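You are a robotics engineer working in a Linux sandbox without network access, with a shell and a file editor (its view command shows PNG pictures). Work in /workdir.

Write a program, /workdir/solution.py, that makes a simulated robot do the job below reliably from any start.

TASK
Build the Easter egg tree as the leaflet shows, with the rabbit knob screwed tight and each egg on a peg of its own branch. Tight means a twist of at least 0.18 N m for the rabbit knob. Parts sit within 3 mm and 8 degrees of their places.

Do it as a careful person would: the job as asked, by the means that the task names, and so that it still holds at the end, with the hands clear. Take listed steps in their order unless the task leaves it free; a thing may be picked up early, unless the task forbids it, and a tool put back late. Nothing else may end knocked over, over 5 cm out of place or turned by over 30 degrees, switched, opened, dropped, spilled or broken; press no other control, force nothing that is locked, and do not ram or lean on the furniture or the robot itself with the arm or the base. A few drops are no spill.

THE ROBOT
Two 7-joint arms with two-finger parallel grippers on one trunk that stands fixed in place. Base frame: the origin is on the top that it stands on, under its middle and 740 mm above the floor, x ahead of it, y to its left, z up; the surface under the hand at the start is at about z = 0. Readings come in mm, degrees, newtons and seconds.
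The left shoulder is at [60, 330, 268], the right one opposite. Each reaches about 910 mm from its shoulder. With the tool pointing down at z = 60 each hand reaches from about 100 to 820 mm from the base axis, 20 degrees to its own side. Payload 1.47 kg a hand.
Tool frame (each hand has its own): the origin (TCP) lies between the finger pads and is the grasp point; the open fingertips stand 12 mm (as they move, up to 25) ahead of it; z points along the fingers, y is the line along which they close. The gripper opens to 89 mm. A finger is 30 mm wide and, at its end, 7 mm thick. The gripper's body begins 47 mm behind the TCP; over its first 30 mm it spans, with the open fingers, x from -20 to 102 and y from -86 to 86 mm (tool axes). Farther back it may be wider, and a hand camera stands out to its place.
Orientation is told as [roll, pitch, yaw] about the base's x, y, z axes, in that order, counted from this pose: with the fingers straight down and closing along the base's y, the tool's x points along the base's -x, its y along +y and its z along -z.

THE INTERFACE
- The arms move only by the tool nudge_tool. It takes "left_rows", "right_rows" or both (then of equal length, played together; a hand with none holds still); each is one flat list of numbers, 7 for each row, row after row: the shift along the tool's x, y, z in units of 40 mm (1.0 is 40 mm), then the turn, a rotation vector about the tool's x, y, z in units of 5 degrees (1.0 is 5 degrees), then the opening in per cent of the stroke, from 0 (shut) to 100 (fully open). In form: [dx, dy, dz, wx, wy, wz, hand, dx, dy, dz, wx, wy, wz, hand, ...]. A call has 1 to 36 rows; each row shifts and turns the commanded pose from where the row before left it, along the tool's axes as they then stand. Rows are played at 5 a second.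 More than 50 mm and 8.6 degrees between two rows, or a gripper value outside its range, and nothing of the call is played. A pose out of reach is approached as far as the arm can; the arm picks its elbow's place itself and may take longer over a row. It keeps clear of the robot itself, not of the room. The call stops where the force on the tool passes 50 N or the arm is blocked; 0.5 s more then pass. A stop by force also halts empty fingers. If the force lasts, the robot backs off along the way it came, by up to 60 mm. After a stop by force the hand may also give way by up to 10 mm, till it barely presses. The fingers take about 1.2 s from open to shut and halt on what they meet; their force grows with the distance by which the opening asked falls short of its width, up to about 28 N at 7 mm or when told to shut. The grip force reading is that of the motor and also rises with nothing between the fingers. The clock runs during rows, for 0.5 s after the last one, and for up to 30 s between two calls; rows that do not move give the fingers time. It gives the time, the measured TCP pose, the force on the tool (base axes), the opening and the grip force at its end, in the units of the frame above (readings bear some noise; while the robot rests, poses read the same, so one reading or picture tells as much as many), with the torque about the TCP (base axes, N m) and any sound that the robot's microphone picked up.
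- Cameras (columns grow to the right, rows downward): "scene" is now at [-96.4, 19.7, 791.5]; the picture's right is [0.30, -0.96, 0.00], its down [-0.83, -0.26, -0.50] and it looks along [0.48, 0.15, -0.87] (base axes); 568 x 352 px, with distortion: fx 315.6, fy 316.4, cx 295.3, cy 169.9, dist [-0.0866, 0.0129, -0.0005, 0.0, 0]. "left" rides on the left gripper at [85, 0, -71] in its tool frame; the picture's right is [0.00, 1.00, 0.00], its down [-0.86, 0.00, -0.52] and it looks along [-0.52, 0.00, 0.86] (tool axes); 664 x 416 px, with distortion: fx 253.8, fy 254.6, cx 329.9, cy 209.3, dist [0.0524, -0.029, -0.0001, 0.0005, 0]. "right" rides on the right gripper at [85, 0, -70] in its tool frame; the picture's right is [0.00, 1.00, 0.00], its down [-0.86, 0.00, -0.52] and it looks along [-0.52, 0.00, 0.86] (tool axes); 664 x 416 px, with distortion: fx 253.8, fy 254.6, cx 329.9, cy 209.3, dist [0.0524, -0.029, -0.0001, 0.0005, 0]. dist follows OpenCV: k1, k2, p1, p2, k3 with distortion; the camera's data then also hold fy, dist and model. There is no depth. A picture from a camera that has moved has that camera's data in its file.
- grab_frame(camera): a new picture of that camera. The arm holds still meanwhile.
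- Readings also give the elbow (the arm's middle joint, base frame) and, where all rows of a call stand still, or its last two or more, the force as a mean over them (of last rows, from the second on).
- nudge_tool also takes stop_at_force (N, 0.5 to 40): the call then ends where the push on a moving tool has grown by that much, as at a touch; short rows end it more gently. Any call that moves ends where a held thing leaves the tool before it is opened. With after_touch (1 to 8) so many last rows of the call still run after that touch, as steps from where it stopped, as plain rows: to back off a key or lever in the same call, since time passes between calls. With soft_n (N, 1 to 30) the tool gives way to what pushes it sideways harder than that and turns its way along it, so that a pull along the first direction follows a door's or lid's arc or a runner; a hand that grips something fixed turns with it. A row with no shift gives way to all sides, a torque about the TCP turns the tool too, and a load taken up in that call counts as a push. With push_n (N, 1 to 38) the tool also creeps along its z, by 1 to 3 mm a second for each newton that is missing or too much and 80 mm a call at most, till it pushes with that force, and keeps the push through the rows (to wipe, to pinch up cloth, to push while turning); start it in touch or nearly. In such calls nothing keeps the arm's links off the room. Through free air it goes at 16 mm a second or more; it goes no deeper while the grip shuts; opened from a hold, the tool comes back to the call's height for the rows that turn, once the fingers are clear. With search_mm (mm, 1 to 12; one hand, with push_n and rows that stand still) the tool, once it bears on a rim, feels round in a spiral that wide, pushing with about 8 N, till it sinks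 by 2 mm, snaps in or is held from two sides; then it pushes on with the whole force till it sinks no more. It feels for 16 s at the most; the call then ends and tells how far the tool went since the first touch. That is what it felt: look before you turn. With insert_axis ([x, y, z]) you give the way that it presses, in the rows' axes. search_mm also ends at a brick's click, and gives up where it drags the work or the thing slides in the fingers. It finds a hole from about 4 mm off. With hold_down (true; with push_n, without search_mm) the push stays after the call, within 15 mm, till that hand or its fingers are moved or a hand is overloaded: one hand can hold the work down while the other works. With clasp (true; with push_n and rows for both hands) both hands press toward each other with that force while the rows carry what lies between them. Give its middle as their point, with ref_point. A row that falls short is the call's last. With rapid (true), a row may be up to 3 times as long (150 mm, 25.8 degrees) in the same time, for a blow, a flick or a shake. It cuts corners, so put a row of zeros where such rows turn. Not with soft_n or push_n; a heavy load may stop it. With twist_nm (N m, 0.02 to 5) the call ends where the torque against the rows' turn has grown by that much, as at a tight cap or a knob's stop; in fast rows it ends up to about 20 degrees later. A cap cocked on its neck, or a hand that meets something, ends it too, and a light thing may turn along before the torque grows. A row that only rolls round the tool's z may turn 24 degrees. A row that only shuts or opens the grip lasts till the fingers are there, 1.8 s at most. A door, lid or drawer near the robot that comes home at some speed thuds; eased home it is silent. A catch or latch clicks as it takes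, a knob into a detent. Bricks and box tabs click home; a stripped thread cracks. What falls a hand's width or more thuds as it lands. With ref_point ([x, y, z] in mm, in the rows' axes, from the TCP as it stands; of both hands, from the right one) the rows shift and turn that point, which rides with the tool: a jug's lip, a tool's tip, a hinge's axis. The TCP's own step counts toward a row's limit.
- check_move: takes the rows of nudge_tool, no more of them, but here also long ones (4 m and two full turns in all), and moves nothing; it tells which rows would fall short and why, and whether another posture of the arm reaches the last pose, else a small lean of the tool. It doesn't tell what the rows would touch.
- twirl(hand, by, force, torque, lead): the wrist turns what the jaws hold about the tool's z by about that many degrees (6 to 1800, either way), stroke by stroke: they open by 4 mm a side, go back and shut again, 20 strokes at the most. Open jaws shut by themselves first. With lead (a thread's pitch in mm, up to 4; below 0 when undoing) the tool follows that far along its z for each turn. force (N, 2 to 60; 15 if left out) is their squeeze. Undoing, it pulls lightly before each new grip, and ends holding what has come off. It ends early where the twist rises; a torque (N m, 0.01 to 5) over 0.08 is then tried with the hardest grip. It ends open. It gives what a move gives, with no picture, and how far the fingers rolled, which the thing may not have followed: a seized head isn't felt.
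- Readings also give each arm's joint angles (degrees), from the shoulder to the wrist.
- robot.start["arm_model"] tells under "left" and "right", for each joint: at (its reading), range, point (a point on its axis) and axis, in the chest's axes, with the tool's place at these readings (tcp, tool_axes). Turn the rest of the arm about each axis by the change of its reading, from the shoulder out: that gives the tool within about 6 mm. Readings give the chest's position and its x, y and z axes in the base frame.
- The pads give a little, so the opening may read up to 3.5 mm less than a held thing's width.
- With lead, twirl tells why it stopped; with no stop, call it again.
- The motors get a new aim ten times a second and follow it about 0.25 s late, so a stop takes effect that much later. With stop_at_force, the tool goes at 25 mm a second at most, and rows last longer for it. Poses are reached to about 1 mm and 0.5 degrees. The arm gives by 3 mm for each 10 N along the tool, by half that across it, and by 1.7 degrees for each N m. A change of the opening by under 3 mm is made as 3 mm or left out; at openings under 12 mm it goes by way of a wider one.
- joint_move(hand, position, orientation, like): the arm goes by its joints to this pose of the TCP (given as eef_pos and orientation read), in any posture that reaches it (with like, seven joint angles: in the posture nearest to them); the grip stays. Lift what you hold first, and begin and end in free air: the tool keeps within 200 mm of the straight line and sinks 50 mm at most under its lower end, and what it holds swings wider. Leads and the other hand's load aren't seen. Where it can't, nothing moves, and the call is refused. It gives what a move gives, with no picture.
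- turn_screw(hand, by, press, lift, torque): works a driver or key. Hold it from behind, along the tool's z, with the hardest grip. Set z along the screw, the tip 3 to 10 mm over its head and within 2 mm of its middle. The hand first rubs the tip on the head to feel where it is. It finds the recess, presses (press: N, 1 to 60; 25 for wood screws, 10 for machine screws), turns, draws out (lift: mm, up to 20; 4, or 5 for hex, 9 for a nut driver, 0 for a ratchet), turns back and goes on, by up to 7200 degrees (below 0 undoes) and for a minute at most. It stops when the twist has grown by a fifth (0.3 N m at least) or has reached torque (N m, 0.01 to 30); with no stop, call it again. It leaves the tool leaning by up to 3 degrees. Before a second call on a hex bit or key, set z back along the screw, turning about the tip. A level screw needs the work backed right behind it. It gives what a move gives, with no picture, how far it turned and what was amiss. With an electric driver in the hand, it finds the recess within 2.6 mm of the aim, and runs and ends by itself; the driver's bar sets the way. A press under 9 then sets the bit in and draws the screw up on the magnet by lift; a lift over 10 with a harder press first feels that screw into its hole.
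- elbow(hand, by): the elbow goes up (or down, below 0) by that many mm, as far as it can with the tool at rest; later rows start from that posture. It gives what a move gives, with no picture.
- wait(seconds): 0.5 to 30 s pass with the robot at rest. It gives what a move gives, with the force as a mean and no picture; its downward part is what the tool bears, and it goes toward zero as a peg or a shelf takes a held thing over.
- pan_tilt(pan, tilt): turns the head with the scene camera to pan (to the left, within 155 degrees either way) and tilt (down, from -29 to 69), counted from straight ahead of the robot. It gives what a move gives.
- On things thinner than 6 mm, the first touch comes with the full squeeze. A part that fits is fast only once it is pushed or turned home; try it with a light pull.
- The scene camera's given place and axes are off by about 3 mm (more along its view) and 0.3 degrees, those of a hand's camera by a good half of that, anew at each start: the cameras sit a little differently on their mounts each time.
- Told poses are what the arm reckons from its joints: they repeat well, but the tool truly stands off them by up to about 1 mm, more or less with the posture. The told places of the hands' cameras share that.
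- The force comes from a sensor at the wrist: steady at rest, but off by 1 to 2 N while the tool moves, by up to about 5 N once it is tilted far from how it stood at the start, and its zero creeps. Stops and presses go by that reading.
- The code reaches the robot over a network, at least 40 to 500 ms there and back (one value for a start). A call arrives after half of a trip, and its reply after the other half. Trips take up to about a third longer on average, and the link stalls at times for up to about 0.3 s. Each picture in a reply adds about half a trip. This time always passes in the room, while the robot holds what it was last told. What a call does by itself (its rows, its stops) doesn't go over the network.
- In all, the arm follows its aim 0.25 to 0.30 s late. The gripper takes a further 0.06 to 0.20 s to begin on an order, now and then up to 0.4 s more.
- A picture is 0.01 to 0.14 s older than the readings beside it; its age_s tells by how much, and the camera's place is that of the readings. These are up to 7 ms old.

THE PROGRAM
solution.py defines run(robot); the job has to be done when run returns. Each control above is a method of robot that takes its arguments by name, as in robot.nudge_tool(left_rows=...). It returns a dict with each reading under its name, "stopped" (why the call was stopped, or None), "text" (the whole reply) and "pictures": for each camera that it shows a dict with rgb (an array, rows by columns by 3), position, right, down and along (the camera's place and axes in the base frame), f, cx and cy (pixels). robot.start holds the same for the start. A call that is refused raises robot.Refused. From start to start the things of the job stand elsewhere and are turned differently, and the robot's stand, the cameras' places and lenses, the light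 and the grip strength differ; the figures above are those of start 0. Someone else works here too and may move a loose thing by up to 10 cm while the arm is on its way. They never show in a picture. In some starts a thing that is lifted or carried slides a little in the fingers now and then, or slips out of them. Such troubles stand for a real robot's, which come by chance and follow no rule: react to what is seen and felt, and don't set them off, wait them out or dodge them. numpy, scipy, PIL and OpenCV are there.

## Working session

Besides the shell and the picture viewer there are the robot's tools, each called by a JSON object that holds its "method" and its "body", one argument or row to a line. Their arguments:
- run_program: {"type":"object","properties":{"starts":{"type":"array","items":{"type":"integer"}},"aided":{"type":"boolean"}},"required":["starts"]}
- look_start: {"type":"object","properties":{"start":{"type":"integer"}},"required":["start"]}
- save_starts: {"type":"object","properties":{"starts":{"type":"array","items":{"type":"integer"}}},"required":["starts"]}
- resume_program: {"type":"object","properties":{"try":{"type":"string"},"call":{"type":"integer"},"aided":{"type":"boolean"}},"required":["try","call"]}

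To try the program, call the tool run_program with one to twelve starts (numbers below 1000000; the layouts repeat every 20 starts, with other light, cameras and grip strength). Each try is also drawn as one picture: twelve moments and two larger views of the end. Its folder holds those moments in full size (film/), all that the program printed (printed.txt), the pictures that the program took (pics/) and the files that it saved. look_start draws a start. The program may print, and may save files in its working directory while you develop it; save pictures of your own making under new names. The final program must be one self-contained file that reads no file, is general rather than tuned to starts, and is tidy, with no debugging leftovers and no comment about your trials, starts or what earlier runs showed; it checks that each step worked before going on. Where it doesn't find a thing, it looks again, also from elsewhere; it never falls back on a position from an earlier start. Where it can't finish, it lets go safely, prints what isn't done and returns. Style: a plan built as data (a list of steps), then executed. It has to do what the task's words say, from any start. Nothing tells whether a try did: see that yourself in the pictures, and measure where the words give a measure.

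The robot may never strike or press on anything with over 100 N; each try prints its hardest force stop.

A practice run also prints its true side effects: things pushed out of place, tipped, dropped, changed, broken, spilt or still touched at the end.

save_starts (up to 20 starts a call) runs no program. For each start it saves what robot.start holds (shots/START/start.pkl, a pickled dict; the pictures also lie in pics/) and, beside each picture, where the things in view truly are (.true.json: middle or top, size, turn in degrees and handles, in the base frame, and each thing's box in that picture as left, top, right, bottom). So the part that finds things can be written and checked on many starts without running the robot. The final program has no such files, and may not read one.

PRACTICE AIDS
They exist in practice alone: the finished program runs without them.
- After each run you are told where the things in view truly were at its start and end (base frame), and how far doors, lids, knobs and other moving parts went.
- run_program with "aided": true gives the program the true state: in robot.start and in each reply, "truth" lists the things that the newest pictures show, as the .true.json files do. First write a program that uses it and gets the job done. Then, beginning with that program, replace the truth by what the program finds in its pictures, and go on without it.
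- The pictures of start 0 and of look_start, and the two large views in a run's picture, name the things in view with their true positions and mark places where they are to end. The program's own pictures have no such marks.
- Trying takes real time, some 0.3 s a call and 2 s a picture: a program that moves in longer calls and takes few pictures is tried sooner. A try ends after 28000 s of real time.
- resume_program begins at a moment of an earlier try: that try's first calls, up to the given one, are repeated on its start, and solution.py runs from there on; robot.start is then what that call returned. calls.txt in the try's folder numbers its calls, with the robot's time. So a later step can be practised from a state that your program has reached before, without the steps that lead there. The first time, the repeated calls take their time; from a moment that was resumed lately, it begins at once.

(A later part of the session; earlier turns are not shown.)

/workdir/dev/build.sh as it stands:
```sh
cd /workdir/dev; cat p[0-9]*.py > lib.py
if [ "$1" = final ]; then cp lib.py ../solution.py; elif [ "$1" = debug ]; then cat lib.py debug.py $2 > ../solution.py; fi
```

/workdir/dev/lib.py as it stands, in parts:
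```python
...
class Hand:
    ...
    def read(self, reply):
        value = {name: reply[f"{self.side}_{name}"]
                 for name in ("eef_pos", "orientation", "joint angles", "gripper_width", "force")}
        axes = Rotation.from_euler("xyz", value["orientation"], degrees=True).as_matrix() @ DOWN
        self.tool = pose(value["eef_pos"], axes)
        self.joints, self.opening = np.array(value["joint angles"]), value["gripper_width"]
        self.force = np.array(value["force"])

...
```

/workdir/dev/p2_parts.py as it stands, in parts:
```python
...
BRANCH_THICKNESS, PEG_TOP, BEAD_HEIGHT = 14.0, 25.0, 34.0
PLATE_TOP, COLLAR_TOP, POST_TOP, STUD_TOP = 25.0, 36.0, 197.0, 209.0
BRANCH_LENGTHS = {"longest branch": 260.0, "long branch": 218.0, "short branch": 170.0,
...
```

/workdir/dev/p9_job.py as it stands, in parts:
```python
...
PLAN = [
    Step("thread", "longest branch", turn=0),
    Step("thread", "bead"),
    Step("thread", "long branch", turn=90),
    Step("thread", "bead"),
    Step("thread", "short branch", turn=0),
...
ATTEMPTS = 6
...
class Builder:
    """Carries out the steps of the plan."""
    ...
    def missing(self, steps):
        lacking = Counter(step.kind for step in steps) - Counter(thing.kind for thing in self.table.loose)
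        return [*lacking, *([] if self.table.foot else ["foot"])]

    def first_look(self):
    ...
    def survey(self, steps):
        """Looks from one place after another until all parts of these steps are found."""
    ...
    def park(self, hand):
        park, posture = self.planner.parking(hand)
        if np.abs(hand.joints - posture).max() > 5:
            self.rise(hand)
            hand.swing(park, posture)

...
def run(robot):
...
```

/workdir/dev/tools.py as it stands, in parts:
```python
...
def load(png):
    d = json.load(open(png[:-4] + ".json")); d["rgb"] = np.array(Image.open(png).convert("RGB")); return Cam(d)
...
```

```bash
cd /workdir/dev; cat p9_job.py debug.py
```

```text
# ---------------------------------------------------------------- the job

# A step puts one part on the tree. `turn` is a branch's direction from the foot's long side;
# an egg goes on the peg at one `end` of the branch that it is `on`.
Step = namedtuple("Step", "action kind turn on end", defaults=(0, None, 0))

PLAN = [
    Step("thread", "longest branch", turn=0),
    Step("thread", "bead"),
    Step("thread", "long branch", turn=90),
    Step("thread", "bead"),
    Step("thread", "short branch", turn=0),
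    Step("thread", "bead"),
    Step("thread", "shortest branch", turn=90),
    Step("screw", "rabbit knob"),
    *(Step("peg", colour + " egg", on=branch, end=end)
      for colour, branch in zip(EGG_COLOURS, BRANCH_LENGTHS) for end in (1, -1)),
]

ATTEMPTS = 6
HOVER = 22.0
TIGHT = 0.26


class Builder:
    """Carries out the steps of the plan."""

    def __init__(self, robot):
        self.robot = robot
        self.hands = [Hand(robot, side) for side in ("left", "right")]
        self.tones = {}
        self.table = self.planner = None

    # ---- looking

    def view(self, picture, hand=None):
        view = View(picture, hand.correction if hand else np.eye(4))
        view.screens = [*MAST_BOXES, *(b for h in self.hands for b in h.screens(own_camera=h is hand))]
        if hand:
            view.tool = view.told @ inverse(hand.mount)
        if hand not in self.tones:
            self.tones[hand] = table_tone(view)
        view.table_tone = self.tones[hand]
        return view

    def look(self, hand=None):
        camera = hand.side if hand else "scene"
        return self.view(self.robot.grab_frame(camera=camera)["pictures"][camera], hand)

    def missing(self, steps):
        lacking = Counter(step.kind for step in steps) - Counter(thing.kind for thing in self.table.loose)
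        return [*lacking, *([] if self.table.foot else ["foot"])]

    def first_look(self):
        pictures = self.robot.start["pictures"]
        views = [self.view(pictures["scene"]), *(self.view(pictures[hand.side], hand) for hand in self.hands)]
        leaflet = find_leaflet(views)
        self.table = Table(leaflet)
        self.planner = Planner(self.table, self.hands)
        for view in views:
            self.table.observe(view)

    def survey(self, steps):
        """Looks from one place after another until all parts of these steps are found."""
        for hand in self.hands:
            self.park(hand)
        self.robot.pan_tilt(pan=0, tilt=62)
        self.table.observe(self.look())
        for azimuth, distance, roll in ((0, 330, 0), (-45, 330, 0), (40, 330, 0), (-70, 280, 60), (0, 500, 150)):
            for hand in self.hands:
                if not self.missing(steps):
                    return
                outward = np.sign(hand.chain.shoulder[1])
                spot = hand.chain.from_polar(distance, azimuth * outward, SAFE_HEIGHT + 30, roll * outward, 0)
                self.swing_to(hand, spot, hand.chain.plain([spot])[0][0])
                self.table.observe(self.look(hand))

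    def refine(self, thing, views, point, sigma):
        """Measures an upright thing again, most exactly at one point of it; tells whether it is there."""
        for reach in (2.5, 10):
            loads = [b for h in self.hands if h.load for b in moved_boxes(h.tool, h.load.boxes)]
            found = fit(thing.pose, thing.shape, views, sigma, [*self.table.boxes(but=thing), *loads], reach)
            if found.count > 40 and found.support > 0.6:
                level = spun(heading(found.pose[:3, 0]), thing.pose[:3, 3])
                return shifted(level, (apply(found.pose, point) - apply(level, point)) * (1, 1, 0))
        return None

    def measure_tree(self, views):
        foot = self.table.foot
        found = self.refine(foot, views, (0, 0, POST_TOP), (5, 5, 0.7, 0.2, 0.2, 4))
        if found is not None:
            self.table.move_tree(Thing("foot", found))
        return found is not None

    def measure_load(self, hand, views):
        """Finds out how the part sits between the fingers."""
        load = hand.load
        own = [view.seen_from(view.tool) for view in views]
        for reach in (2.5, 10):
            found = fit(load.pose, load.shape, own, (2, 0.5, 2, 0.5, 2.5, 0.5), reach=reach)
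            if found.support > 0.6:
                load.pose = found.pose
                return True
        return False

    # ---- moving

    def drive(self, hand, goal):
        """Takes a hand and its load to a pose by a clear way."""
        way = self.planner.route(hand, hand.aim, hand.joints, goal, hand.boxes(), self.planner.obstacles(hand))
        if way is None:
            raise Trouble(f"there is no clear way for the {hand.side} hand")
        hand.travel(way[0])

    def rise(self, hand):
        if hand.tool[2, 3] < SAFE_HEIGHT - 55:
            self.drive(hand, self.planner.gate(hand, hand.tool))

    def park(self, hand):
        park, posture = self.planner.parking(hand)
        if np.abs(hand.joints - posture).max() > 5:
            self.rise(hand)
            hand.swing(park, posture)

    def swing_to(self, hand, gate, posture):
        for other in self.hands:
            if other is not hand:
                self.park(other)
        self.rise(hand)
        hand.swing(gate, posture)

    # ---- taking a part

    def pick(self, move):
        """Goes to the part, looks at it closely and lifts it."""
        hand, thing, table = move.hand, move.thing, self.table
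        rise = pick_rise(thing, move.pick)
        self.swing_to(hand, move.gate, move.posture)
        hand.grip = FULL_OPENING
        self.drive(hand, shifted(move.pick, rise * Z))
        shown = table.observe(self.look(hand), thing.middle, 220)
        same = [t for t in shown if t.kind == thing.kind and np.linalg.norm(t.middle - thing.middle) < 18]
        if not same:
            raise Trouble(f"the {thing.kind} is not where it was seen")
        part = same[0]
        tool = min((part.pose @ spun(spin) @ move.grasp for spin in part.shape.spins),
                   key=lambda T: np.linalg.norm(turn_between(T, move.pick)))
        if np.linalg.norm(turn_between(tool, move.pick)) > 20:
            raise Trouble(f"the {thing.kind} lies otherwise than it seemed")
        gaps = self.planner.obstacles(hand, part).gaps(rising(tool, rise), hand_boxes(part.shape.width + FINGER_ROOM))
        if gaps.min() < 1:
            raise Trouble(f"there is no room to take the {thing.kind}")
        hand.grip = part.shape.width + FINGER_ROOM
        hand.go(shifted(tool, rise * Z), shifted(tool, (rise - 20) * Z), stride=12)
        if hand.feel([(tool, 5), (tool, 5)], 5):
            hand.go(shifted(tool, rise * Z))
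            raise Trouble(f"the hand touched something beside the {thing.kind}")
        hand.set_grip(0)
        if abs(hand.opening - part.shape.width + 1.5) > 4.5:
            hand.set_grip(part.shape.width + FINGER_ROOM)
            hand.go(shifted(tool, rise * Z))
            raise Trouble(f"the fingers did not close on the {thing.kind}")
        table.loose.remove(part)
        held = inverse(hand.tool) @ tool @ inverse(move.grasp)
        held[1, 3] = 0
        hand.load = Thing(part.kind, held)
        hand.lift(rise)

    def tool_for(self, hand, target):
        """The nearest tool pose that puts the held part at the target."""
        part = hand.tool @ hand.load.pose
        axis = np.cross(part[:3, 2], target[:3, 2])
        axes = turn(unit(axis) * angle(part[:3, 2], target[:3, 2])) @ part[:3, :3]
        if hand.load.shape.spins is not ALL_ROUND:
            axes = min((target[:3, :3], (target @ spun(180))[:3, :3]), key=lambda R: angle(R[:, 0], part[:3, 0]))
        return pose(target[:3, 3], axes) @ inverse(hand.load.pose)

    def let_go(self, hand, rise):
        """Opens the fingers, draws the hand up, and gives the part with its pose on the table."""
        part = Thing(hand.load.kind, hand.tool @ hand.load.pose, 300)
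        hand.load = None
        hand.set_grip(part.shape.width + FINGER_ROOM)
        hand.lift(rise)
        return part

    def shift(self, move):
        """Sets a part down elsewhere on the table."""
        hand, target = move.hand, move.place @ inverse(move.grasp)
        self.pick(move)
        self.drive(hand, shifted(move.place, move.rise * Z))
        self.measure_load(hand, [self.look(hand)])
        seat = self.tool_for(hand, target)
        hand.go(shifted(seat, 14 * Z), stride=15)
        hand.feel([(shifted(seat, 4 * Z), 4), (shifted(seat, -1.5 * Z), 1.2)], 2.5)
        part = self.let_go(hand, move.rise + 15)
        part.pose = target
        self.table.loose.append(part)

    def fetch(self, step):
        """Gets a part of the step's kind into a hand, held so that it can be fitted."""
        for _ in range(4):
            targets, rise = [self.target(step)], self.entry(step) + HOVER
            parts = [thing for thing in self.table.loose if thing.kind == step.kind]
            if not parts:
                raise Trouble(f"no {step.kind} is in sight")
            moves = [self.planner.best_move(t, fitting_grasps(t.kind), targets, rise) for t in parts if t.upright]
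            move = min(filter(None, moves), key=lambda m: m.cost, default=None)
            if move:
                self.pick(move)
                return move
            move = next(filter(None, (self.planner.shift_move(t, targets, rise) for t in parts)), None)
            if move is None:
                break
            self.shift(move)
        raise Trouble(f"no hand can take the {step.kind} to its place")

    # ---- fitting a part

    def stack_top(self):
        heights = {"branch": BRANCH_THICKNESS, "bead": BEAD_HEIGHT}
        return COLLAR_TOP + sum(heights.get(thing.shape.family, 0) for thing in self.table.built)

    def carrier(self, step):
        return next(thing for thing in self.table.built if thing.kind == step.on)

    def target(self, step):
        if step.on:
            return self.carrier(step).pose @ pose((step.end * peg_reach(step.on), 0, BRANCH_THICKNESS))
        return self.table.foot.pose @ spun(step.turn, (0, 0, self.stack_top()))

    def entry(self, step):
        """How far above its place the part meets the tip of its post or peg."""
        return PEG_TOP - BRANCH_THICKNESS if step.on else STUD_TOP - self.stack_top()

    def line_up(self, hand, step, move):
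        """Brings the part over its place, and gives the tool's pose with the part seated."""
        self.drive(hand, shifted(move.place, move.rise * Z))
        views = [self.look(hand)]
        self.measure_load(hand, views)
        self.measure_tree(views)
        if step.on:
            branch = self.carrier(step)
            found = self.refine(branch, views, (step.end * peg_reach(step.on), 0, PEG_TOP), (1.5, 1.5, 0.7, 0.5, 0.5, 2))
            if found is not None:
                branch.pose = found
        seat = self.tool_for(hand, self.target(step))
        hand.go(shifted(seat, (self.entry(step) + 16) * Z), shifted(seat, (self.entry(step) + 5) * Z), stride=5)
        return seat

    def thread(self, step):
        move = self.fetch(step)
        hand, entry = move.hand, self.entry(step)
        seat = self.line_up(hand, step, move)
        legs = [(shifted(seat, h * Z), stride) for h, stride in ((entry - 8, 3), (entry - 22, 1.5), (4, 5), (0, 1.2))]
        hand.feel(legs, 4)
        if hand.tool[2, 3] > seat[2, 3] + 3:
            hand.lift(seat[2, 3] + move.rise - hand.tool[2, 3])
            raise Trouble(f"the {step.kind} did not go down the post")
        self.finish(hand, step, move)

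    def screw(self, step):
        move = self.fetch(step)
        hand, entry = move.hand, self.entry(step)
        seat = self.line_up(hand, step, move)
        hand.feel([(shifted(seat, 0 * Z), 1.0)], 3)
        for _ in range(3):
            reply = hand.call("twirl", hand=hand.side, by=1800, force=20, torque=TIGHT, lead=1.0)
            hand.aim = hand.tool
            if "tight" in reply["text"] or "torque" in reply["text"]:
                break
        self.finish(hand, step, move)

    def peg(self, step):
        move = self.fetch(step)
        hand = move.hand
        seat = self.line_up(hand, step, move)
        hand.feel([(shifted(seat, -1 * Z), 1.2)], 4)
        self.finish(hand, step, move)

    def finish(self, hand, step, move):
        target = self.target(step)
        part = self.let_go(hand, move.rise + 10)
        part.pose = target
        self.table.built.append(part)


def run(robot):
    builder = Builder(robot)
    builder.first_look()
    builder.survey(PLAN)
    for number, step in enumerate(PLAN):
        try:
            getattr(builder, step.action)(step)
        except Trouble as trouble:
            print("Not done:", step.kind, trouble)
            return
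    for hand in builder.hands:
        builder.park(hand)


# ================= DEBUG LAYER (development only)
import time, pickle
from PIL import Image
np.set_printoptions(suppress=True, precision=2, linewidth=200)
DBG = {"n": 0, "last": None, "truth": {}, "views": []}
def _show(T): return np.r_[T[:3, 3], Rotation.from_matrix(T[:3, :3]).as_euler("xyz", degrees=True)]
class _Spy:
    def __init__(s, robot): s._r = robot; s.start = robot.start; s.Refused = robot.Refused
    def __getattr__(s, name):
        def f(**kw):
            DBG["n"] += 1
            try: r = getattr(s._r, name)(**kw)
            except s._r.Refused as e:
                print("  #%d %s REFUSED %s" % (DBG["n"], name, e)); raise
            if name == "grab_frame": DBG["pic"] = DBG["n"]; DBG["truth"] = r.get("truth"); print("  #%d picture %s" % (DBG["n"], kw["camera"])); return r
            if name == "check_move": print("  #%d check" % DBG["n"], r["text"][:200]); return r
            side = kw.get("hand") or ("left" if "left_rows" in kw else "right")
            n = len(kw.get(side + "_rows", [])) // 7
            extra = [l for l in r["text"].split("\n") if not l.startswith(("left_", "right_", "chest", "head", "t:", "left joints allow", "right joints allow")) and l.strip()]
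            print("  #%d t=%.0f %s %s n=%d %s p=%s o=%s F=%s M=%s w=%s q=%s %s" % (DBG["n"], r["t"], name[:5], side[0], n, {k: v for k, v in kw.items() if k not in ("hand", "position", "orientation", "like") and "rows" not in k} or "",
                  r[side + "_eef_pos"], r[side + "_orientation"], r[side + "_force"], r[side + "_moment"], r[side + "_gripper_width"], [round(x) for x in r[side + "_joint angles"]], " | ".join(extra)[:400]))
            return r
        return f
_fit = fit
def _wrap(cls, name, before=None, after=None):
    f = getattr(cls, name)
    def g(*a, **k):
        if before: before(*a, **k)
        r = f(*a, **k)
        if after: after(r, *a, **k)
        return r
    setattr(cls, name, g)
def _overlay(view, items, tag):
    S = 2
    im = cv2.resize((255 * (view.rgb / 255) ** .8).astype(np.uint8), None, fx=S, fy=S, interpolation=cv2.INTER_CUBIC)
    for T, shape, boxes in items:
        for p in shape.pieces:
            if not p.sharp: continue
            pts, n, sh = visible_outline(view, T, p, [*boxes, *[(m, h - .8) for m, h in moved_boxes(T, shape.boxes)]])
            for (u, v) in view.project(pts): cv2.circle(im, (int(((u + .5) * S - .5) * 16), int(((v + .5) * S - .5) * 16)), 10, (255, 0, 0), -1, cv2.LINE_AA, 4)
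    Image.fromarray(im).rotate(180 if view.tool is not None else 0).save("d%03d_%s.jpg" % (DBG.get("pic", 0), tag), quality=88)
def _after_load(r, b, hand, views):
    print("   load", r, _show(hand.load.pose), "support %.2f n=%d" % DBG["fit"], "moved", _show(inverse(DBG["load0"]) @ hand.load.pose))
    _overlay(views[-1].seen_from(views[-1].tool), [(hand.load.pose, hand.load.shape, [])], "load")
def _before_load(b, hand, views): DBG["load0"] = hand.load.pose.copy()
def _after_refine(r, b, thing, views, *a):
    print("   refine", thing.kind, None if r is None else _show(r), "was", _show(thing.pose), "support %.2f n=%d" % DBG["fit"], "raw", _show(DBG["fitpose"]))
    _overlay(views[-1], [(DBG["fitpose"], thing.shape, b.table.boxes(but=thing) + [x for h in b.hands if h.load for x in moved_boxes(h.tool, h.load.boxes)])], thing.kind.split()[0])
def fit(*a, **k):
    r = _fit(*a, **k); DBG["fit"] = (r.support, r.count); DBG["fitpose"] = r.pose; return r
def _after_observe(r, tb, view, *a):
    print("   seen", "; ".join("%s %.1f %.1f%s" % (t.kind, *t.middle[:2], "" if t.upright else " lying") for t in r))
def _before_pick(b, m):
    print("PICK", m.thing.kind, m.thing.middle, f"{m.hand.side} c={m.cost:.1f} off={m.grasp[0,3]:.0f} lean={lean_of(m.grasp):.0f} roll={m.hand.chain.polar(m.pick)[3]:.0f}>{m.hand.chain.polar(m.place)[3]:.0f} J3={m.posture[2]:.0f} place", m.place[:3, 3])
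def _after_look(v, b, hand=None):
    pickle.dump(dict(camera=v.camera, tool=v.tool, screens=v.screens, tone=v.table_tone, side=hand.side if hand else "scene", load=(hand.load.kind, hand.load.pose) if hand and hand.load else None,
                     leaflet=b.table.leaflet, things=[(t.kind, t.pose, t in b.table.loose) for t in b.table.things()], truth=DBG["truth"]), open("v%03d.pkl" % DBG["pic"], "wb"))
_wrap(Builder, "measure_load", _before_load, _after_load)
_wrap(Builder, "refine", None, _after_refine)
_wrap(Table, "observe", None, _after_observe)
_wrap(Builder, "pick", _before_pick)
def _after_play(r, h, *a, **k): print("      lag", h.tool[:3, 3] - h.aim[:3, 3], turn_between(h.aim, h.tool))
_wrap(Hand, "play", None, _after_play)
_wrap(Builder, "look", None, _after_look)
_run = run
def run(robot):
    import contextlib, io
    buf = io.StringIO()
    try:
        with contextlib.redirect_stdout(buf): _run(_Spy(robot))
    finally:
        open("log.txt", "w").write(buf.getvalue())
        print("\n".join(l[:200] for l in buf.getvalue().split("\n") if l and not l.startswith((" ", "PICK"))))
```

```bash
cd /workdir/dev; python3 - <<'EOF'
s=open('p9_job.py').read()
a=s.index('def run(robot):')
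s=s[:a]+'''def run(robot):
    builder = Builder(robot)
    builder.first_look()
    for number, step in enumerate(PLAN):
        for attempt in range(ATTEMPTS):
            try:
                if builder.missing(PLAN[number:]) or not number + attempt:
                    builder.survey(PLAN[number:])
                getattr(builder, step.action)(step)
                print("Done:", step.kind)
                break
            except Trouble as trouble:
                print("Trouble:", trouble)
                if any(hand.load for hand in builder.hands):
                    return
        else:
            print("Not done:", step.kind)
            return
    for hand in builder.hands:
        builder.park(hand)
'''
open('p9_job.py','w').write(s)
EOF
sh build.sh debug
```

```text
(no output)
```

{"method": "run_program", "body": {
  "starts": [0],
  "aided": true
}}

```text
start 0: the program ran to its end; ended at 48 s after 19 calls; force stops 0; side effects: tree branch is still touched; picture: runs/009_start0/film.png
truly, at the start (base frame, mm): egg tree foot middle [415.0, 142.0, 105.0], turned -96.0 degrees; longest branch middle [383.0, 414.0, 13.0], turned 7.0 degrees; wooden bead middle [345.0, 2.0, 17.0], turned 91.0 degrees; pink peg egg middle [402.0, -136.0, 25.0], turned -86.0 degrees; pink peg egg middle [503.0, -200.0, 25.0], turned -98.0 degrees; long branch middle [350.0, 651.0, 13.0], turned -160.0 degrees; wooden bead middle [243.0, -37.0, 17.0], turned 82.0 degrees; blue peg egg middle [295.0, -263.0, 25.0], turned 132.0 degrees; blue peg egg middle [137.0, -42.0, 25.0], turned -175.0 degrees; short branch middle [284.0, 345.0, 13.0], turned -4.0 degrees; wooden bead middle [202.0, 217.0, 17.0], turned 77.0 degrees; yellow peg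 egg middle [319.0, -158.0, 25.0], turned 175.0 degrees; yellow peg egg middle [482.0, -69.0, 25.0], turned 48.0 degrees; shortest branch middle [394.0, 540.0, 13.0], turned 177.0 degrees; purple peg egg middle [246.0, -133.0, 25.0], turned -177.0 degrees; purple peg egg middle [469.0, -305.0, 25.0], turned 152.0 degrees
truly, at the end (base frame, mm): egg tree foot middle [415.0, 143.0, 105.0], turned -96.0 degrees; longest branch middle [414.0, 144.0, 244.0], turned -96.0 degrees; wooden bead middle [345.0, 2.0, 17.0], turned 91.0 degrees; pink peg egg middle [402.0, -136.0, 25.0], turned -86.0 degrees; pink peg egg middle [503.0, -200.0, 25.0], turned -98.0 degrees; long branch middle [350.0, 651.0, 13.0], turned -160.0 degrees; wooden bead middle [243.0, -37.0, 17.0], turned 82.0 degrees; blue peg egg middle [295.0, -263.0, 25.0], turned 132.0 degrees; blue peg egg middle [137.0, -42.0, 25.0], turned -175.0 degrees; short branch middle [284.0, 345.0, 13.0], turned -4.0 degrees; wooden bead middle [202.0, 217.0, 17.0], turned 77.0 degrees; yellow peg egg middle [319.0, -158.0, 25.0], turned 175.0 degrees; yellow peg egg middle [482.0, -69.0, 25.0], turned 48.0 degrees; shortest branch middle [394.0, 540.0, 13.0], turned 177.0 degrees; purple peg egg middle [246.0, -133.0, 25.0], turned -177.0 degrees; purple peg egg middle [469.0, -305.0, 25.0], turned 152.0 degrees
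Trouble: the longest branch did not go down the post
```

```bash
cd /workdir/runs/009_start0; cat log.txt; ls
```

```text
   seen pink egg 398.4 -133.7; pink egg 501.1 -198.0; blue egg 291.9 -260.2; yellow egg 317.8 -156.3; yellow egg 480.5 -67.0; purple egg 244.6 -130.8; purple egg 466.0 -301.2; longest branch 379.1 414.9; short branch 280.8 345.9; long branch 347.2 651.8; shortest branch 390.3 540.0; rabbit knob 225.2 113.0 lying; bead 198.2 218.1; bead 340.5 4.0; bead 239.3 -34.6
   seen pink egg 400.0 -138.0; pink egg 501.5 -202.1; blue egg 292.9 -263.6; yellow egg 317.8 -159.7; yellow egg 483.6 -76.3; purple egg 244.5 -133.5; purple egg 466.2 -306.1; longest branch 382.1 413.4; long branch 349.9 650.7; shortest branch 393.1 538.6; rabbit knob 224.9 110.2 lying; bead 241.5 -37.0; bead 343.0 1.9; short branch 283.0 344.7
   seen pink egg 401.0 -136.4; pink egg 502.6 -200.8; yellow egg 318.7 -158.6; yellow egg 481.9 -68.7; purple egg 467.6 -306.0; bead 344.2 0.6; blue egg 294.5 -263.7
  #1 t=5 joint l n=0  p=[137.0, 619.5, 389.4] o=[0.2, -0.1, -104.8] F=[0.4, 0.3, 0.2] M=[-0.04, 0.06, 0.0] w=88.8 q=[-72, -33, -2, 120, -1, 93, 1] 
  #2 t=9 joint r n=0  p=[137.5, -620.1, 389.2] o=[-0.2, 0.2, 104.7] F=[0.0, 0.0, 0.0] M=[0.01, 0.02, 0.01] w=88.8 q=[-72, -33, -2, 120, -1, 92, 1] 
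  #3 t=10 pan_t r n=0 {'pan': 0, 'tilt': 62} p=[137.7, -620.1, 389.3] o=[-0.1, 0.2, 104.8] F=[0.0, -0.1, 0.0] M=[0.02, 0.01, 0.01] w=88.8 q=[-72, -33, -2, 120, -1, 92, 1] 
  #4 picture scene
   seen pink egg 401.0 -136.4; pink egg 502.6 -200.8; blue egg 294.5 -263.7; yellow egg 318.7 -158.6; yellow egg 481.9 -68.7; purple egg 244.5 -133.5; purple egg 467.6 -306.0; rabbit knob 224.9 110.2 lying; bead 199.6 218.6; bead 344.2 0.6; bead 241.5 -37.0
  #5 t=13 joint l n=0  p=[390.0, 329.4, 390.4] o=[-0.1, 0.1, -180.0] F=[-0.3, 0.1, 0.3] M=[-0.03, -0.04, 0.0] w=88.8 q=[0, -27, 0, 116, 0, 91, 0] 
  #6 picture left
   seen pink egg 401.0 -136.4; blue egg 294.5 -263.7; blue egg 133.4 -43.6; yellow egg 481.9 -68.7; yellow egg 318.7 -158.6; purple egg 244.5 -133.5; longest branch 382.3 413.9; long branch 350.2 650.1; shortest branch 393.4 538.8; short branch 283.4 345.0; rabbit knob 224.9 110.2 lying; bead 241.5 -37.0; bead 201.0 216.9; bead 344.2 0.6
PICK longest branch [382.34 413.93   7.  ] left c=6.2 off=76 lean=-0 roll=-7>-59 J3=0 place [405.13  66.02  63.25]
  #7 t=16 joint l n=0  p=[457.6, 421.5, 359.9] o=[0.1, -0.1, -173.7] F=[-0.1, 0.1, -0.1] M=[-0.01, -0.02, 0.0] w=88.8 q=[-12, -13, -1, 109, 0, 84, -7] 
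  #8 t=19 nudge l n=11  p=[458.3, 424.0, 96.9] o=[0.0, 0.2, -173.4] F=[0.0, -0.1, 0.1] M=[0.02, 0.0, 0.0] w=88.8 q=[-12, 1, -2, 140, 0, 39, -7] 
      lag [0.45 1.5  0.15] [ 0.02 -0.2   0.13]
  #9 picture left
   seen longest branch 382.0 414.5; shortest branch 393.2 539.5; short branch 282.8 345.8
  #10 t=22 nudge l n=4  p=[458.3, 424.9, 77.3] o=[0.0, 0.1, -173.4] F=[0.0, 0.1, 0.1] M=[-0.02, 0.0, -0.01] w=42.8 q=[-12, 4, -2, 141, 0, 36, -7] 
      lag [0.81 1.84 0.55] [ 0.01 -0.1   0.16]
  #11 t=25 nudge l n=11 {'stop_at_force': 5} p=[457.8, 422.3, 27.1] o=[0.0, 0.1, -173.4] F=[-0.4, -0.2, 0.2] M=[0.03, -0.06, -0.01] w=42.3 q=[-12, 11, -1, 142, 1, 26, -7] 
      lag [ 1.12  1.09 -0.15] [ 0.02 -0.2   0.31]
  #12 t=26 nudge l n=2  p=[457.7, 422.3, 27.1] o=[0.0, 0.1, -173.4] F=[-0.6, -0.2, 0.6] M=[-0.02, -0.05, 0.01] w=28.0 q=[-12, 11, -1, 142, 1, 26, -7] 
      lag [ 1.02  1.09 -0.15] [ 0.02 -0.2   0.31]
  #13 t=28 nudge l n=5  p=[457.2, 422.1, 96.2] o=[0.0, 0.1, -173.4] F=[-0.2, 0.1, -1.0] M=[-0.01, -0.06, 0.0] w=28.0 q=[-11, 1, -2, 140, 0, 39, -6] 
      lag [ 0.52  0.89 -0.55] [ 0.02 -0.2   0.31]
  #14 t=33 nudge l n=21  p=[406.3, 66.6, 257.6] o=[-0.1, 0.0, 84.2] F=[-0.1, -0.3, -0.5] M=[0.0, -0.02, 0.0] w=28.0 q=[18, -8, 18, 120, 3, 67, -61] 
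      lag [ 1.17  0.58 -0.65] [-0.01 -0.1   0.35]
  #15 picture left
   load True [-74.33  -0.4   26.89 179.92   0.13   0.34] support 0.92 n=166 moved [ 1.84  0.41  0.08 -0.08 -0.23 -0.18]
   refine foot [414.77 141.63   0.     0.     0.    83.71] was [413.27 141.58   0.     0.     0.    83.85] support 1.00 n=100 raw [414.72 141.65   0.08   0.02  -0.01  83.71]
  #16 t=35 nudge l n=6  p=[408.4, 68.5, 239.5] o=[-0.1, 0.0, 84.3] F=[0.0, 0.1, -0.4] M=[-0.08, 0.0, 0.0] w=28.0 q=[18, -7, 18, 123, 2, 64, -61] 
      lag [ 1.78  0.81 -1.22] [-0.13 -0.    0.26]
  #17 t=42 nudge l n=36 {'stop_at_force': 4} p=[406.4, 68.2, 110.2] o=[-0.1, -0.4, 83.8] F=[-0.5, -2.1, -0.4] M=[-0.09, -0.01, 0.03] w=28.0 q=[18, 4, 19, 134, -2, 43, -57] 
  #18 t=45 nudge l n=13 {'stop_at_force': 4} p=[407.2, 68.3, 66.4] o=[-0.1, -0.5, 83.8] F=[-0.3, -0.7, 0.3] M=[-0.03, -0.05, 0.0] w=28.0 q=[18, 10, 18, 136, -6, 36, -54] stopped in row 11 (left hand): the force on the tool changed by as much as was asked; the commanded pose now lies on the row's line, as far along as the tool got
      lag [2.37 1.43 0.05] [ 0.24 -0.09  0.01]
  #19 t=48 nudge l n=11  p=[406.2, 69.0, 257.4] o=[-0.1, -0.4, 83.8] F=[0.1, -0.1, -0.5] M=[-0.03, 0.02, -0.01] w=28.0 q=[18, -8, 18, 120, 2, 67, -61] 
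      lag [ 1.37  2.13 -0.27] [ 0.14 -0.07  0.01]
Trouble: the longest branch did not go down the post
calls.txt
d015_foot.jpg
d015_load.jpg
film
film.png
log.txt
pics
printed.txt
solution.py
v004.pkl
v006.pkl
v009.pkl
v015.pkl
```

View /workdir/runs/009_start0/film.png

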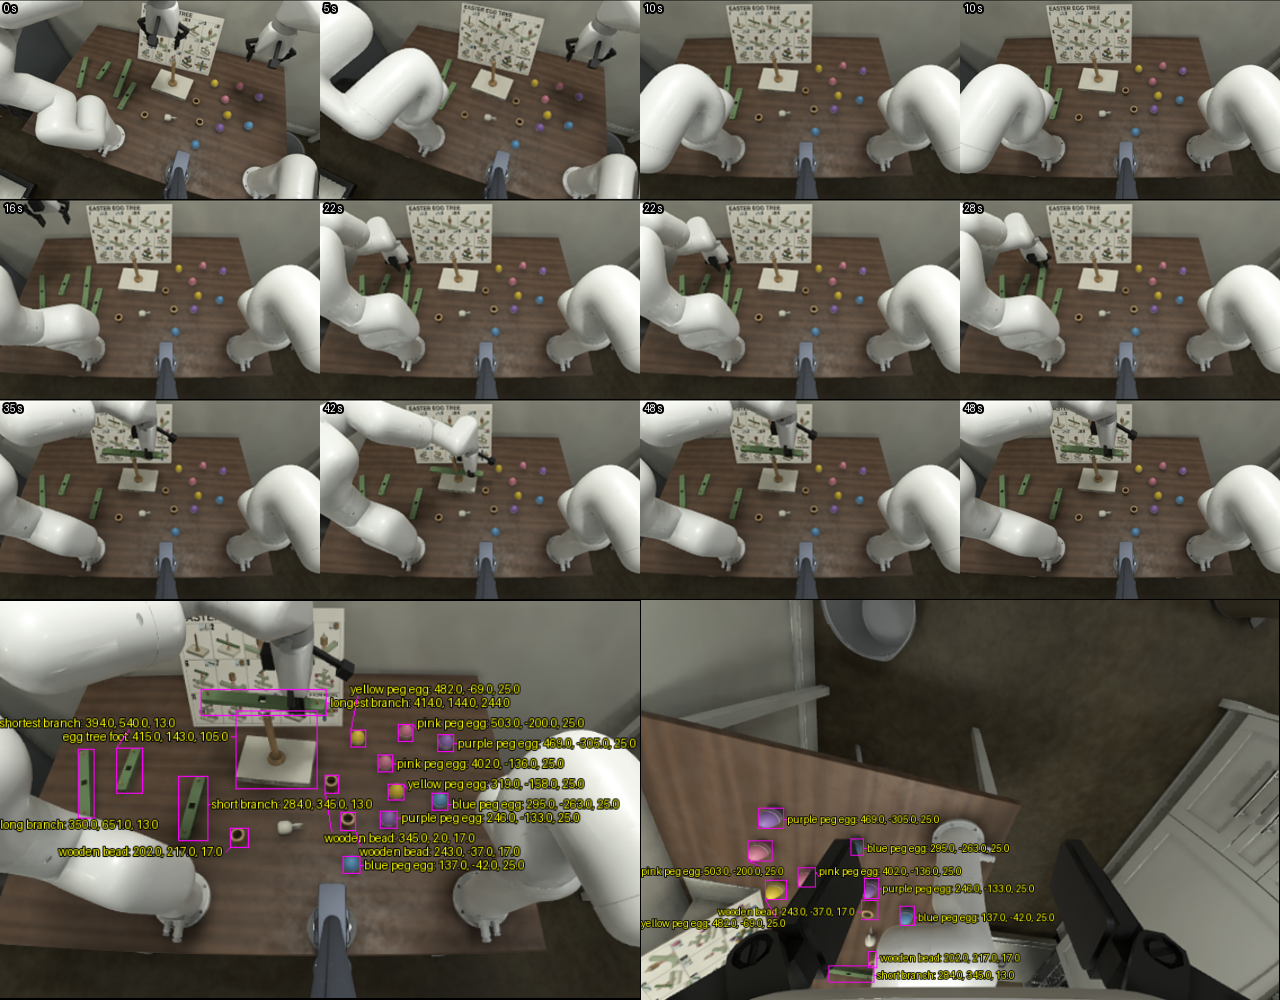

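```bash
cd /workdir/runs/009_start0; cat calls.txt | cut -c1-250; ls film pics; cat /workdir/shots/0/pics/*scene*.true.json | head -c 2500
```

```text
1 5.3 s joint_move
2 9.1 s joint_move
3 10.4 s pan_tilt
4 10.5 s grab_frame
5 13.1 s joint_move
6 13.1 s grab_frame
7 15.8 s joint_move
8 19.3 s nudge_tool
9 19.4 s grab_frame
10 22.0 s nudge_tool
11 24.7 s nudge_tool
12 26.3 s nudge_tool
13 27.9 s nudge_tool
14 32.7 s nudge_tool
15 32.8 s grab_frame
16 34.7 s nudge_tool
17 42.5 s nudge_tool
18 45.2 s nudge_tool
19 48.0 s nudge_tool
film:
00_0s.png
01_5s.png
02_10s.png
03_10s.png
04_16s.png
05_22s.png
06_22s.png
07_28s.png
08_35s.png
09_42s.png
10_48s.png
11_48s.png

pics:
000_left.json
000_left.png
000_right.json
000_right.png
000_scene.json
000_scene.png
006_scene.json
006_scene.png
008_left.json
008_left.png
012_left.json
012_left.png
020_left.json
020_left.png
{"time_s": 0.0, "things": [{"name": "egg tree foot", "centre": [415.0, 142.0, 105.0], "size": [190.0, 130.0, 209.0], "yaw": -96.0, "tilt": 0, "foot_top_z": [0.0, 209.0], "box": [268, 104, 343, 179]}, {"name": "longest branch", "centre": [383.0, 414.0, 13.0], "size": [260.0, 28.0, 25.0], "yaw": 7.0, "tilt": 0, "foot_top_z": [0.0, 25.0], "box": [200, 103, 234, 175]}, {"name": "wooden bead", "centre": [345.0, 2.0, 17.0], "size": [34.0, 32.0, 34.0], "yaw": 91.0, "tilt": 0, "foot_top_z": [0.0, 34.0], "box": [341, 173, 354, 188]}, {"name": "pink peg egg", "centre": [402.0, -136.0, 25.0], "size": [38.0, 38.0, 50.0], "yaw": -86.0, "tilt": 0, "foot_top_z": [0.0, 50.0], "box": [392, 168, 406, 184]}, {"name": "pink peg egg", "centre": [503.0, -200.0, 25.0], "size": [38.0, 38.0, 50.0], "yaw": -98.0, "tilt": 0, "foot_top_z": [0.0, 50.0], "box": [418, 145, 432, 160]}, {"name": "long branch", "centre": [350.0, 651.0, 13.0], "size":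 [218.0, 28.0, 25.0], "yaw": -160.0, "tilt": 0, "foot_top_z": [0.0, 25.0], "box": [136, 100, 158, 157]}, {"name": "wooden bead", "centre": [243.0, -37.0, 17.0], "size": [34.0, 32.0, 34.0], "yaw": 82.0, "tilt": 0, "foot_top_z": [0.0, 34.0], "box": [346, 209, 361, 225]}, {"name": "blue peg egg", "centre": [295.0, -263.0, 25.0], "size": [38.0, 38.0, 50.0], "yaw": 132.0, "tilt": 0, "foot_top_z": [0.0, 50.0], "box": [433, 214, 449, 230]}, {"name": "blue peg egg", "centre": [137.0, -42.0, 25.0], "size": [38.0, 38.0, 50.0], "yaw": -175.0, "tilt": 0, "foot_top_z": [0.0, 50.0], "box": [338, 247, 354, 264]}, {"name": "short branch", "centre": [284.0, 345.0, 13.0], "size": [170.0, 28.0, 25.0], "yaw": -4.0, "tilt": 0, "foot_top_z": [0.0, 25.0], "box": [208, 144, 243, 196]}, {"name": "wooden bead", "centre": [202.0, 217.0, 17.0], "size": [34.0, 32.0, 34.0], "yaw": 77.0, "tilt": 0, "foot_top_z": [0.0, 34.0], "box": [250, 197, 264, 213]}, {"name": "yellow peg egg", "centre": [319.0, -158.0, 25.0], "size": [38.0, 38.0, 50.0], "yaw": 175.0, "tilt": 0, "foot_top_z": [0.0, 50.0], "box": [395, 196, 411, 211]}, {"name": "yellow peg egg", "centre": [482.0, -69.0, 25.0], "size": [38.0, 38.0, 50.0], "yaw": 48.0, "tilt": 0, "foot_top_z": [0.0, 50.0], "box": [374, 140, 387, 154]}, {"name": "shortest branch", "centre": [394.0, 540.0, 13.0], "size": [130.0, 28.0, 25.0], "yaw": 177.0, "tilt": 0, "foot_top_z": [0.0, 25.0], "box": [170, 107, 198, 142]}, {"name": "purple peg egg", "centre": [246.0, -133.0, 25.0], "size": [38.0, 38.0, 50.0], "yaw": -177.0, "tilt": 0, "foot_top
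```

```bash
cd /workdir/dev; sed -i 's/PLATE_TOP, COLLAR_TOP, POST_TOP, STUD_TOP = 25.0, 36.0/PLATE_TOP, COLLAR_TOP, POST_TOP, STUD_TOP = 25.0, 39.5/' p2_parts.py; sh build.sh debug
```

```text
(no output)
```

{"method": "run_program", "body": {
  "starts": [0],
  "aided": true
}}

```text
start 0: the program ran to its end; ended at 76 s after 33 calls; force stops 0; side effects: tree bead is still touched; picture: runs/010_start0/film.png
truly, at the start (base frame, mm): egg tree foot middle [415.0, 142.0, 105.0], turned -96.0 degrees; longest branch middle [383.0, 414.0, 13.0], turned 7.0 degrees; wooden bead middle [345.0, 2.0, 17.0], turned 91.0 degrees; pink peg egg middle [402.0, -136.0, 25.0], turned -86.0 degrees; pink peg egg middle [503.0, -200.0, 25.0], turned -98.0 degrees; long branch middle [350.0, 651.0, 13.0], turned -160.0 degrees; wooden bead middle [243.0, -37.0, 17.0], turned 82.0 degrees; blue peg egg middle [295.0, -263.0, 25.0], turned 132.0 degrees; blue peg egg middle [137.0, -42.0, 25.0], turned -175.0 degrees; short branch middle [284.0, 345.0, 13.0], turned -4.0 degrees; wooden bead middle [202.0, 217.0, 17.0], turned 77.0 degrees; yellow peg egg middle [319.0, -158.0, 25.0], turned 175.0 degrees; yellow peg egg middle [482.0, -69.0, 25.0], turned 48.0 degrees; shortest branch middle [394.0, 540.0, 13.0], turned 177.0 degrees; purple peg egg middle [246.0, -133.0, 25.0], turned -177.0 degrees; purple peg egg middle [469.0, -305.0, 25.0], turned 152.0 degrees
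truly, at the end (base frame, mm): egg tree foot middle [415.0, 142.0, 105.0], turned -96.0 degrees; longest branch middle [415.0, 142.0, 53.0], turned -96.0 degrees; wooden bead middle [345.0, 2.0, 17.0], turned 91.0 degrees; pink peg egg middle [402.0, -136.0, 25.0], turned -86.0 degrees; pink peg egg middle [503.0, -200.0, 25.0], turned -98.0 degrees; long branch middle [350.0, 651.0, 13.0], turned -160.0 degrees; wooden bead middle [414.0, 143.0, 249.0], turned 121.0 degrees; blue peg egg middle [295.0, -263.0, 25.0], turned 132.0 degrees; blue peg egg middle [137.0, -42.0, 25.0], turned -175.0 degrees; short branch middle [284.0, 345.0, 13.0], turned -4.0 degrees; wooden bead middle [202.0, 217.0, 17.0], turned 77.0 degrees; yellow peg egg middle [319.0, -158.0, 25.0], turned 175.0 degrees; yellow peg egg middle [482.0, -69.0, 25.0], turned 48.0 degrees; shortest branch middle [394.0, 540.0, 13.0], turned 177.0 degrees; purple peg egg middle [246.0, -133.0, 25.0], turned -177.0 degrees; purple peg egg middle [469.0, -305.0, 25.0], turned 152.0 degrees
Done: longest branch
Trouble: the bead did not go down the post
```

```bash
cd /workdir/runs/010_start0; sed -n '/#14/,$p' log.txt | cut -c1-330; ls; python3 - <<'EOF'
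import pickle,glob
for f in sorted(glob.glob('v*.pkl'))[-2:]:
    d=pickle.load(open(f,'rb')); print(f,[ (t['name'],t['centre'],t['foot_top_z']) for t in (d['truth'] or []) if 'branch' in t['name'] or 'bead' in t['name']])
EOF
```

```text
  #14 t=31 nudge l n=21  p=[405.6, 65.8, 256.6] o=[-0.3, 0.0, 84.0] F=[-0.1, 0.0, -0.6] M=[-0.04, -0.02, 0.0] w=28.0 q=[18, -8, 19, 121, 3, 67, -61] 
      lag [ 0.49 -0.22 -1.65] [-0.03 -0.3   0.15]
  #15 picture left
   load True [-74.38   0.08  26.3  179.8    0.14  -0.02] support 0.89 n=161 moved [ 1.71 -0.08 -0.03  0.   -0.24 -0.04]
   refine foot [414.45 141.61   0.     0.     0.    83.78] was [413.26 141.58   0.     0.     0.    83.85] support 1.00 n=101 raw [414.48 141.63   0.04  -0.01  -0.01  83.78]
  #16 t=33 nudge l n=6  p=[407.2, 67.4, 237.5] o=[-0.2, -0.4, 84.0] F=[-0.1, -0.1, -0.4] M=[-0.03, -0.02, 0.01] w=28.0 q=[18, -7, 19, 123, 2, 64, -61] 
      lag [ 0.85 -0.21 -2.62] [ 0.26 -0.03  0.24]
  #17 t=41 nudge l n=36 {'stop_at_force': 4} p=[406.3, 67.4, 107.8] o=[-0.2, -0.3, 83.5] F=[-0.3, 0.1, -0.8] M=[-0.06, -0.03, 0.0] w=28.0 q=[18, 4, 19, 134, -2, 42, -57] 
  #18 t=44 nudge l n=12 {'stop_at_force': 4} p=[406.8, 67.2, 65.7] o=[-0.2, -0.5, 83.5] F=[0.0, -0.2, 1.2] M=[0.04, -0.02, -0.01] w=28.0 q=[19, 10, 18, 136, -6, 35, -54] 
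      lag [ 1.3  -0.62  0.08] [ 0.63 -0.07 -0.03]
  #19 t=46 nudge l n=2  p=[407.1, 67.3, 64.8] o=[-0.3, 0.0, 83.5] F=[-0.5, 0.2, 0.0] M=[-0.03, -0.08, -0.01] w=43.1 q=[18, 10, 19, 136, -6, 35, -55] 
      lag [ 1.6  -0.52 -0.82] [ 0.12 -0.11 -0.03]
  #20 t=48 nudge l n=12  p=[405.9, 67.6, 266.5] o=[-0.3, 0.0, 83.5] F=[-0.1, 0.0, -0.1] M=[0.01, -0.02, 0.0] w=43.1 q=[18, -9, 19, 120, 3, 68, -62] 
      lag [ 0.4  -0.22 -0.62] [ 0.12 -0.11 -0.03]
Done: longest branch
PICK bead [241.52 -36.99  17.  ] left c=4.6 off=11 lean=41 roll=122>126 J3=39 place [412.81 152.28  86.92]
  #21 t=51 nudge l n=6  p=[405.8, 67.2, 359.5] o=[-0.1, -0.3, 83.4] F=[-0.2, 0.3, 0.2] M=[-0.04, -0.04, 0.0] w=43.1 q=[17, -9, 18, 104, 2, 84, -62] 
      lag [-0.1 -0.4 -0.5] [ 0.29 -0.13 -0.1 ]
  #22 t=55 joint l n=0  p=[246.9, -27.7, 359.9] o=[0.1, 0.1, -120.0] F=[0.2, 0.0, 0.2] M=[0.0, 0.02, 0.0] w=43.1 q=[15, -19, 39, 110, 12, 85, 111] 
  #23 t=58 nudge l n=11  p=[246.2, -27.4, 91.0] o=[0.0, -41.0, -119.8] F=[-0.4, 0.1, -0.2] M=[-0.02, -0.03, 0.03] w=88.8 q=[23, 0, 25, 149, 71, 41, 49] 
      lag [-0.71  0.24 -0.46] [-0.   0.   0.2]
  #24 picture left
   seen bead 241.5 -37.9; pink egg 401.0 -136.4; blue egg 132.7 -44.1; yellow egg 318.7 -158.6; purple egg 244.3 -137.7
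  #25 t=60 nudge l n=4  p=[246.3, -28.5, 70.9] o=[0.0, -41.0, -119.8] F=[-0.6, -0.3, 0.3] M=[0.06, -0.09, 0.04] w=47.6 q=[24, 4, 25, 148, 73, 39, 45] 
      lag [-0.6   0.08 -0.56] [-0.   0.   0.2]
  #26 t=63 nudge l n=9 {'stop_at_force': 5} p=[246.9, -29.0, 33.2] o=[-0.1, -41.1, -120.2] F=[-0.4, -0.1, -0.4] M=[-0.01, -0.03, 0.03] w=47.6 q=[24, 12, 25, 146, 78, 34, 37] 
      lag [-0.61 -0.33 -0.22] [-0.05  0.12 -0.07]
  #27 t=64 nudge l n=2  p=[246.8, -28.9, 33.3] o=[-0.1, -41.0, -120.2] F=[-0.3, 0.1, 0.1] M=[0.0, -0.04, 0.03] w=33.6 q=[24, 12, 25, 146, 78, 34, 37] 
      lag [-0.71 -0.23 -0.12] [ 0.04  0.07 -0.07]
  #28 t=66 nudge l n=4  p=[246.5, -29.1, 91.3] o=[-0.1, -41.0, -120.2] F=[-0.3, -0.1, -0.3] M=[0.0, -0.03, 0.01] w=33.6 q=[23, 0, 25, 148, 70, 42, 49] 
      lag [-1.01 -0.43 -0.16] [ 0.04  0.07 -0.07]
  #29 t=69 nudge l n=14  p=[412.8, 152.3, 263.9] o=[0.1, -41.2, -81.5] F=[-0.2, -0.1, 0.0] M=[0.03, -0.03, 0.01] w=33.6 q=[3, -26, 5, 144, 50, 60, 80] 
      lag [-0.01  0.02 -0.52] [-0.19 -0.1  -0.22]
  #30 picture left
   load True [ 13.34   0.4   33.75 179.47  40.25  -0.35] support 0.88 n=90 moved [-1.61 -0.39 -0.92 -0.23  0.75  0.  ]
   refine foot [413.86 141.37   0.     0.     0.    83.82] was [414.45 141.61   0.     0.     0.    83.78] support 0.92 n=154 raw [413.48 141.66  -0.31   0.12  -0.07  83.82]
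  #31 t=71 nudge l n=6  p=[411.4, 152.8, 248.0] o=[-0.4, -40.1, -81.2] F=[-0.8, 0.2, -0.1] M=[-0.01, -0.1, 0.07] w=33.6 q=[3, -24, 5, 145, 50, 58, 79] 
      lag [-0.52 -0.04 -0.38] [ 0.15  0.02 -0.03]
  #32 t=74 nudge l n=36 {'stop_at_force': 4} p=[413.1, 152.0, 226.2] o=[-0.2, -40.3, -81.4] F=[0.7, -0.7, 0.4] M=[-0.04, -0.06, 0.02] w=33.6 q=[3, -22, 6, 147, 52, 55, 76] stopped in row 14 (left hand): the force on the tool changed by as much as was asked; the commanded pose now lies on the row's line, as far along as the tool 
      lag [ 0.67 -0.88 -0.08] [ 0.07  0.17 -0.12]
  #33 t=76 nudge l n=3  p=[412.6, 152.2, 265.8] o=[-0.2, -40.3, -81.3] F=[-0.2, 0.3, -0.3] M=[-0.05, -0.04, 0.01] w=33.6 q=[2, -26, 5, 144, 49, 60, 81] 
      lag [ 0.17 -0.68  0.34] [ 0.07  0.17 -0.02]
Trouble: the bead did not go down the post
calls.txt
d015_foot.jpg
d015_load.jpg
d030_foot.jpg
d030_load.jpg
film
film.png
log.txt
pics
printed.txt
solution.py
v004.pkl
v006.pkl
v009.pkl
v015.pkl
v024.pkl
v030.pkl
v024.pkl [('longest branch', [415.0, 142.0, 53.0], [40.0, 65.0]), ('wooden bead', [345.0, 2.0, 17.0], [0.0, 34.0]), ('wooden bead', [243.0, -37.0, 17.0], [0.0, 34.0]), ('short branch', [284.0, 345.0, 13.0], [0.0, 25.0]), ('wooden bead', [202.0, 217.0, 17.0], [0.0, 34.0]), ('shortest branch', [394.0, 540.0, 13.0], [0.0, 25.0])]
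v030.pkl [('longest branch', [415.0, 142.0, 53.0], [40.0, 65.0]), ('wooden bead', [345.0, 2.0, 17.0], [0.0, 34.0]), ('wooden bead', [414.0, 143.0, 248.0], [231.0, 265.0]), ('short branch', [284.0, 345.0, 13.0], [0.0, 25.0]), ('wooden bead', [202.0, 217.0, 17.0], [0.0, 34.0]), ('shortest branch', [394.0, 540.0, 13.0], [0.0, 25.0])]
```

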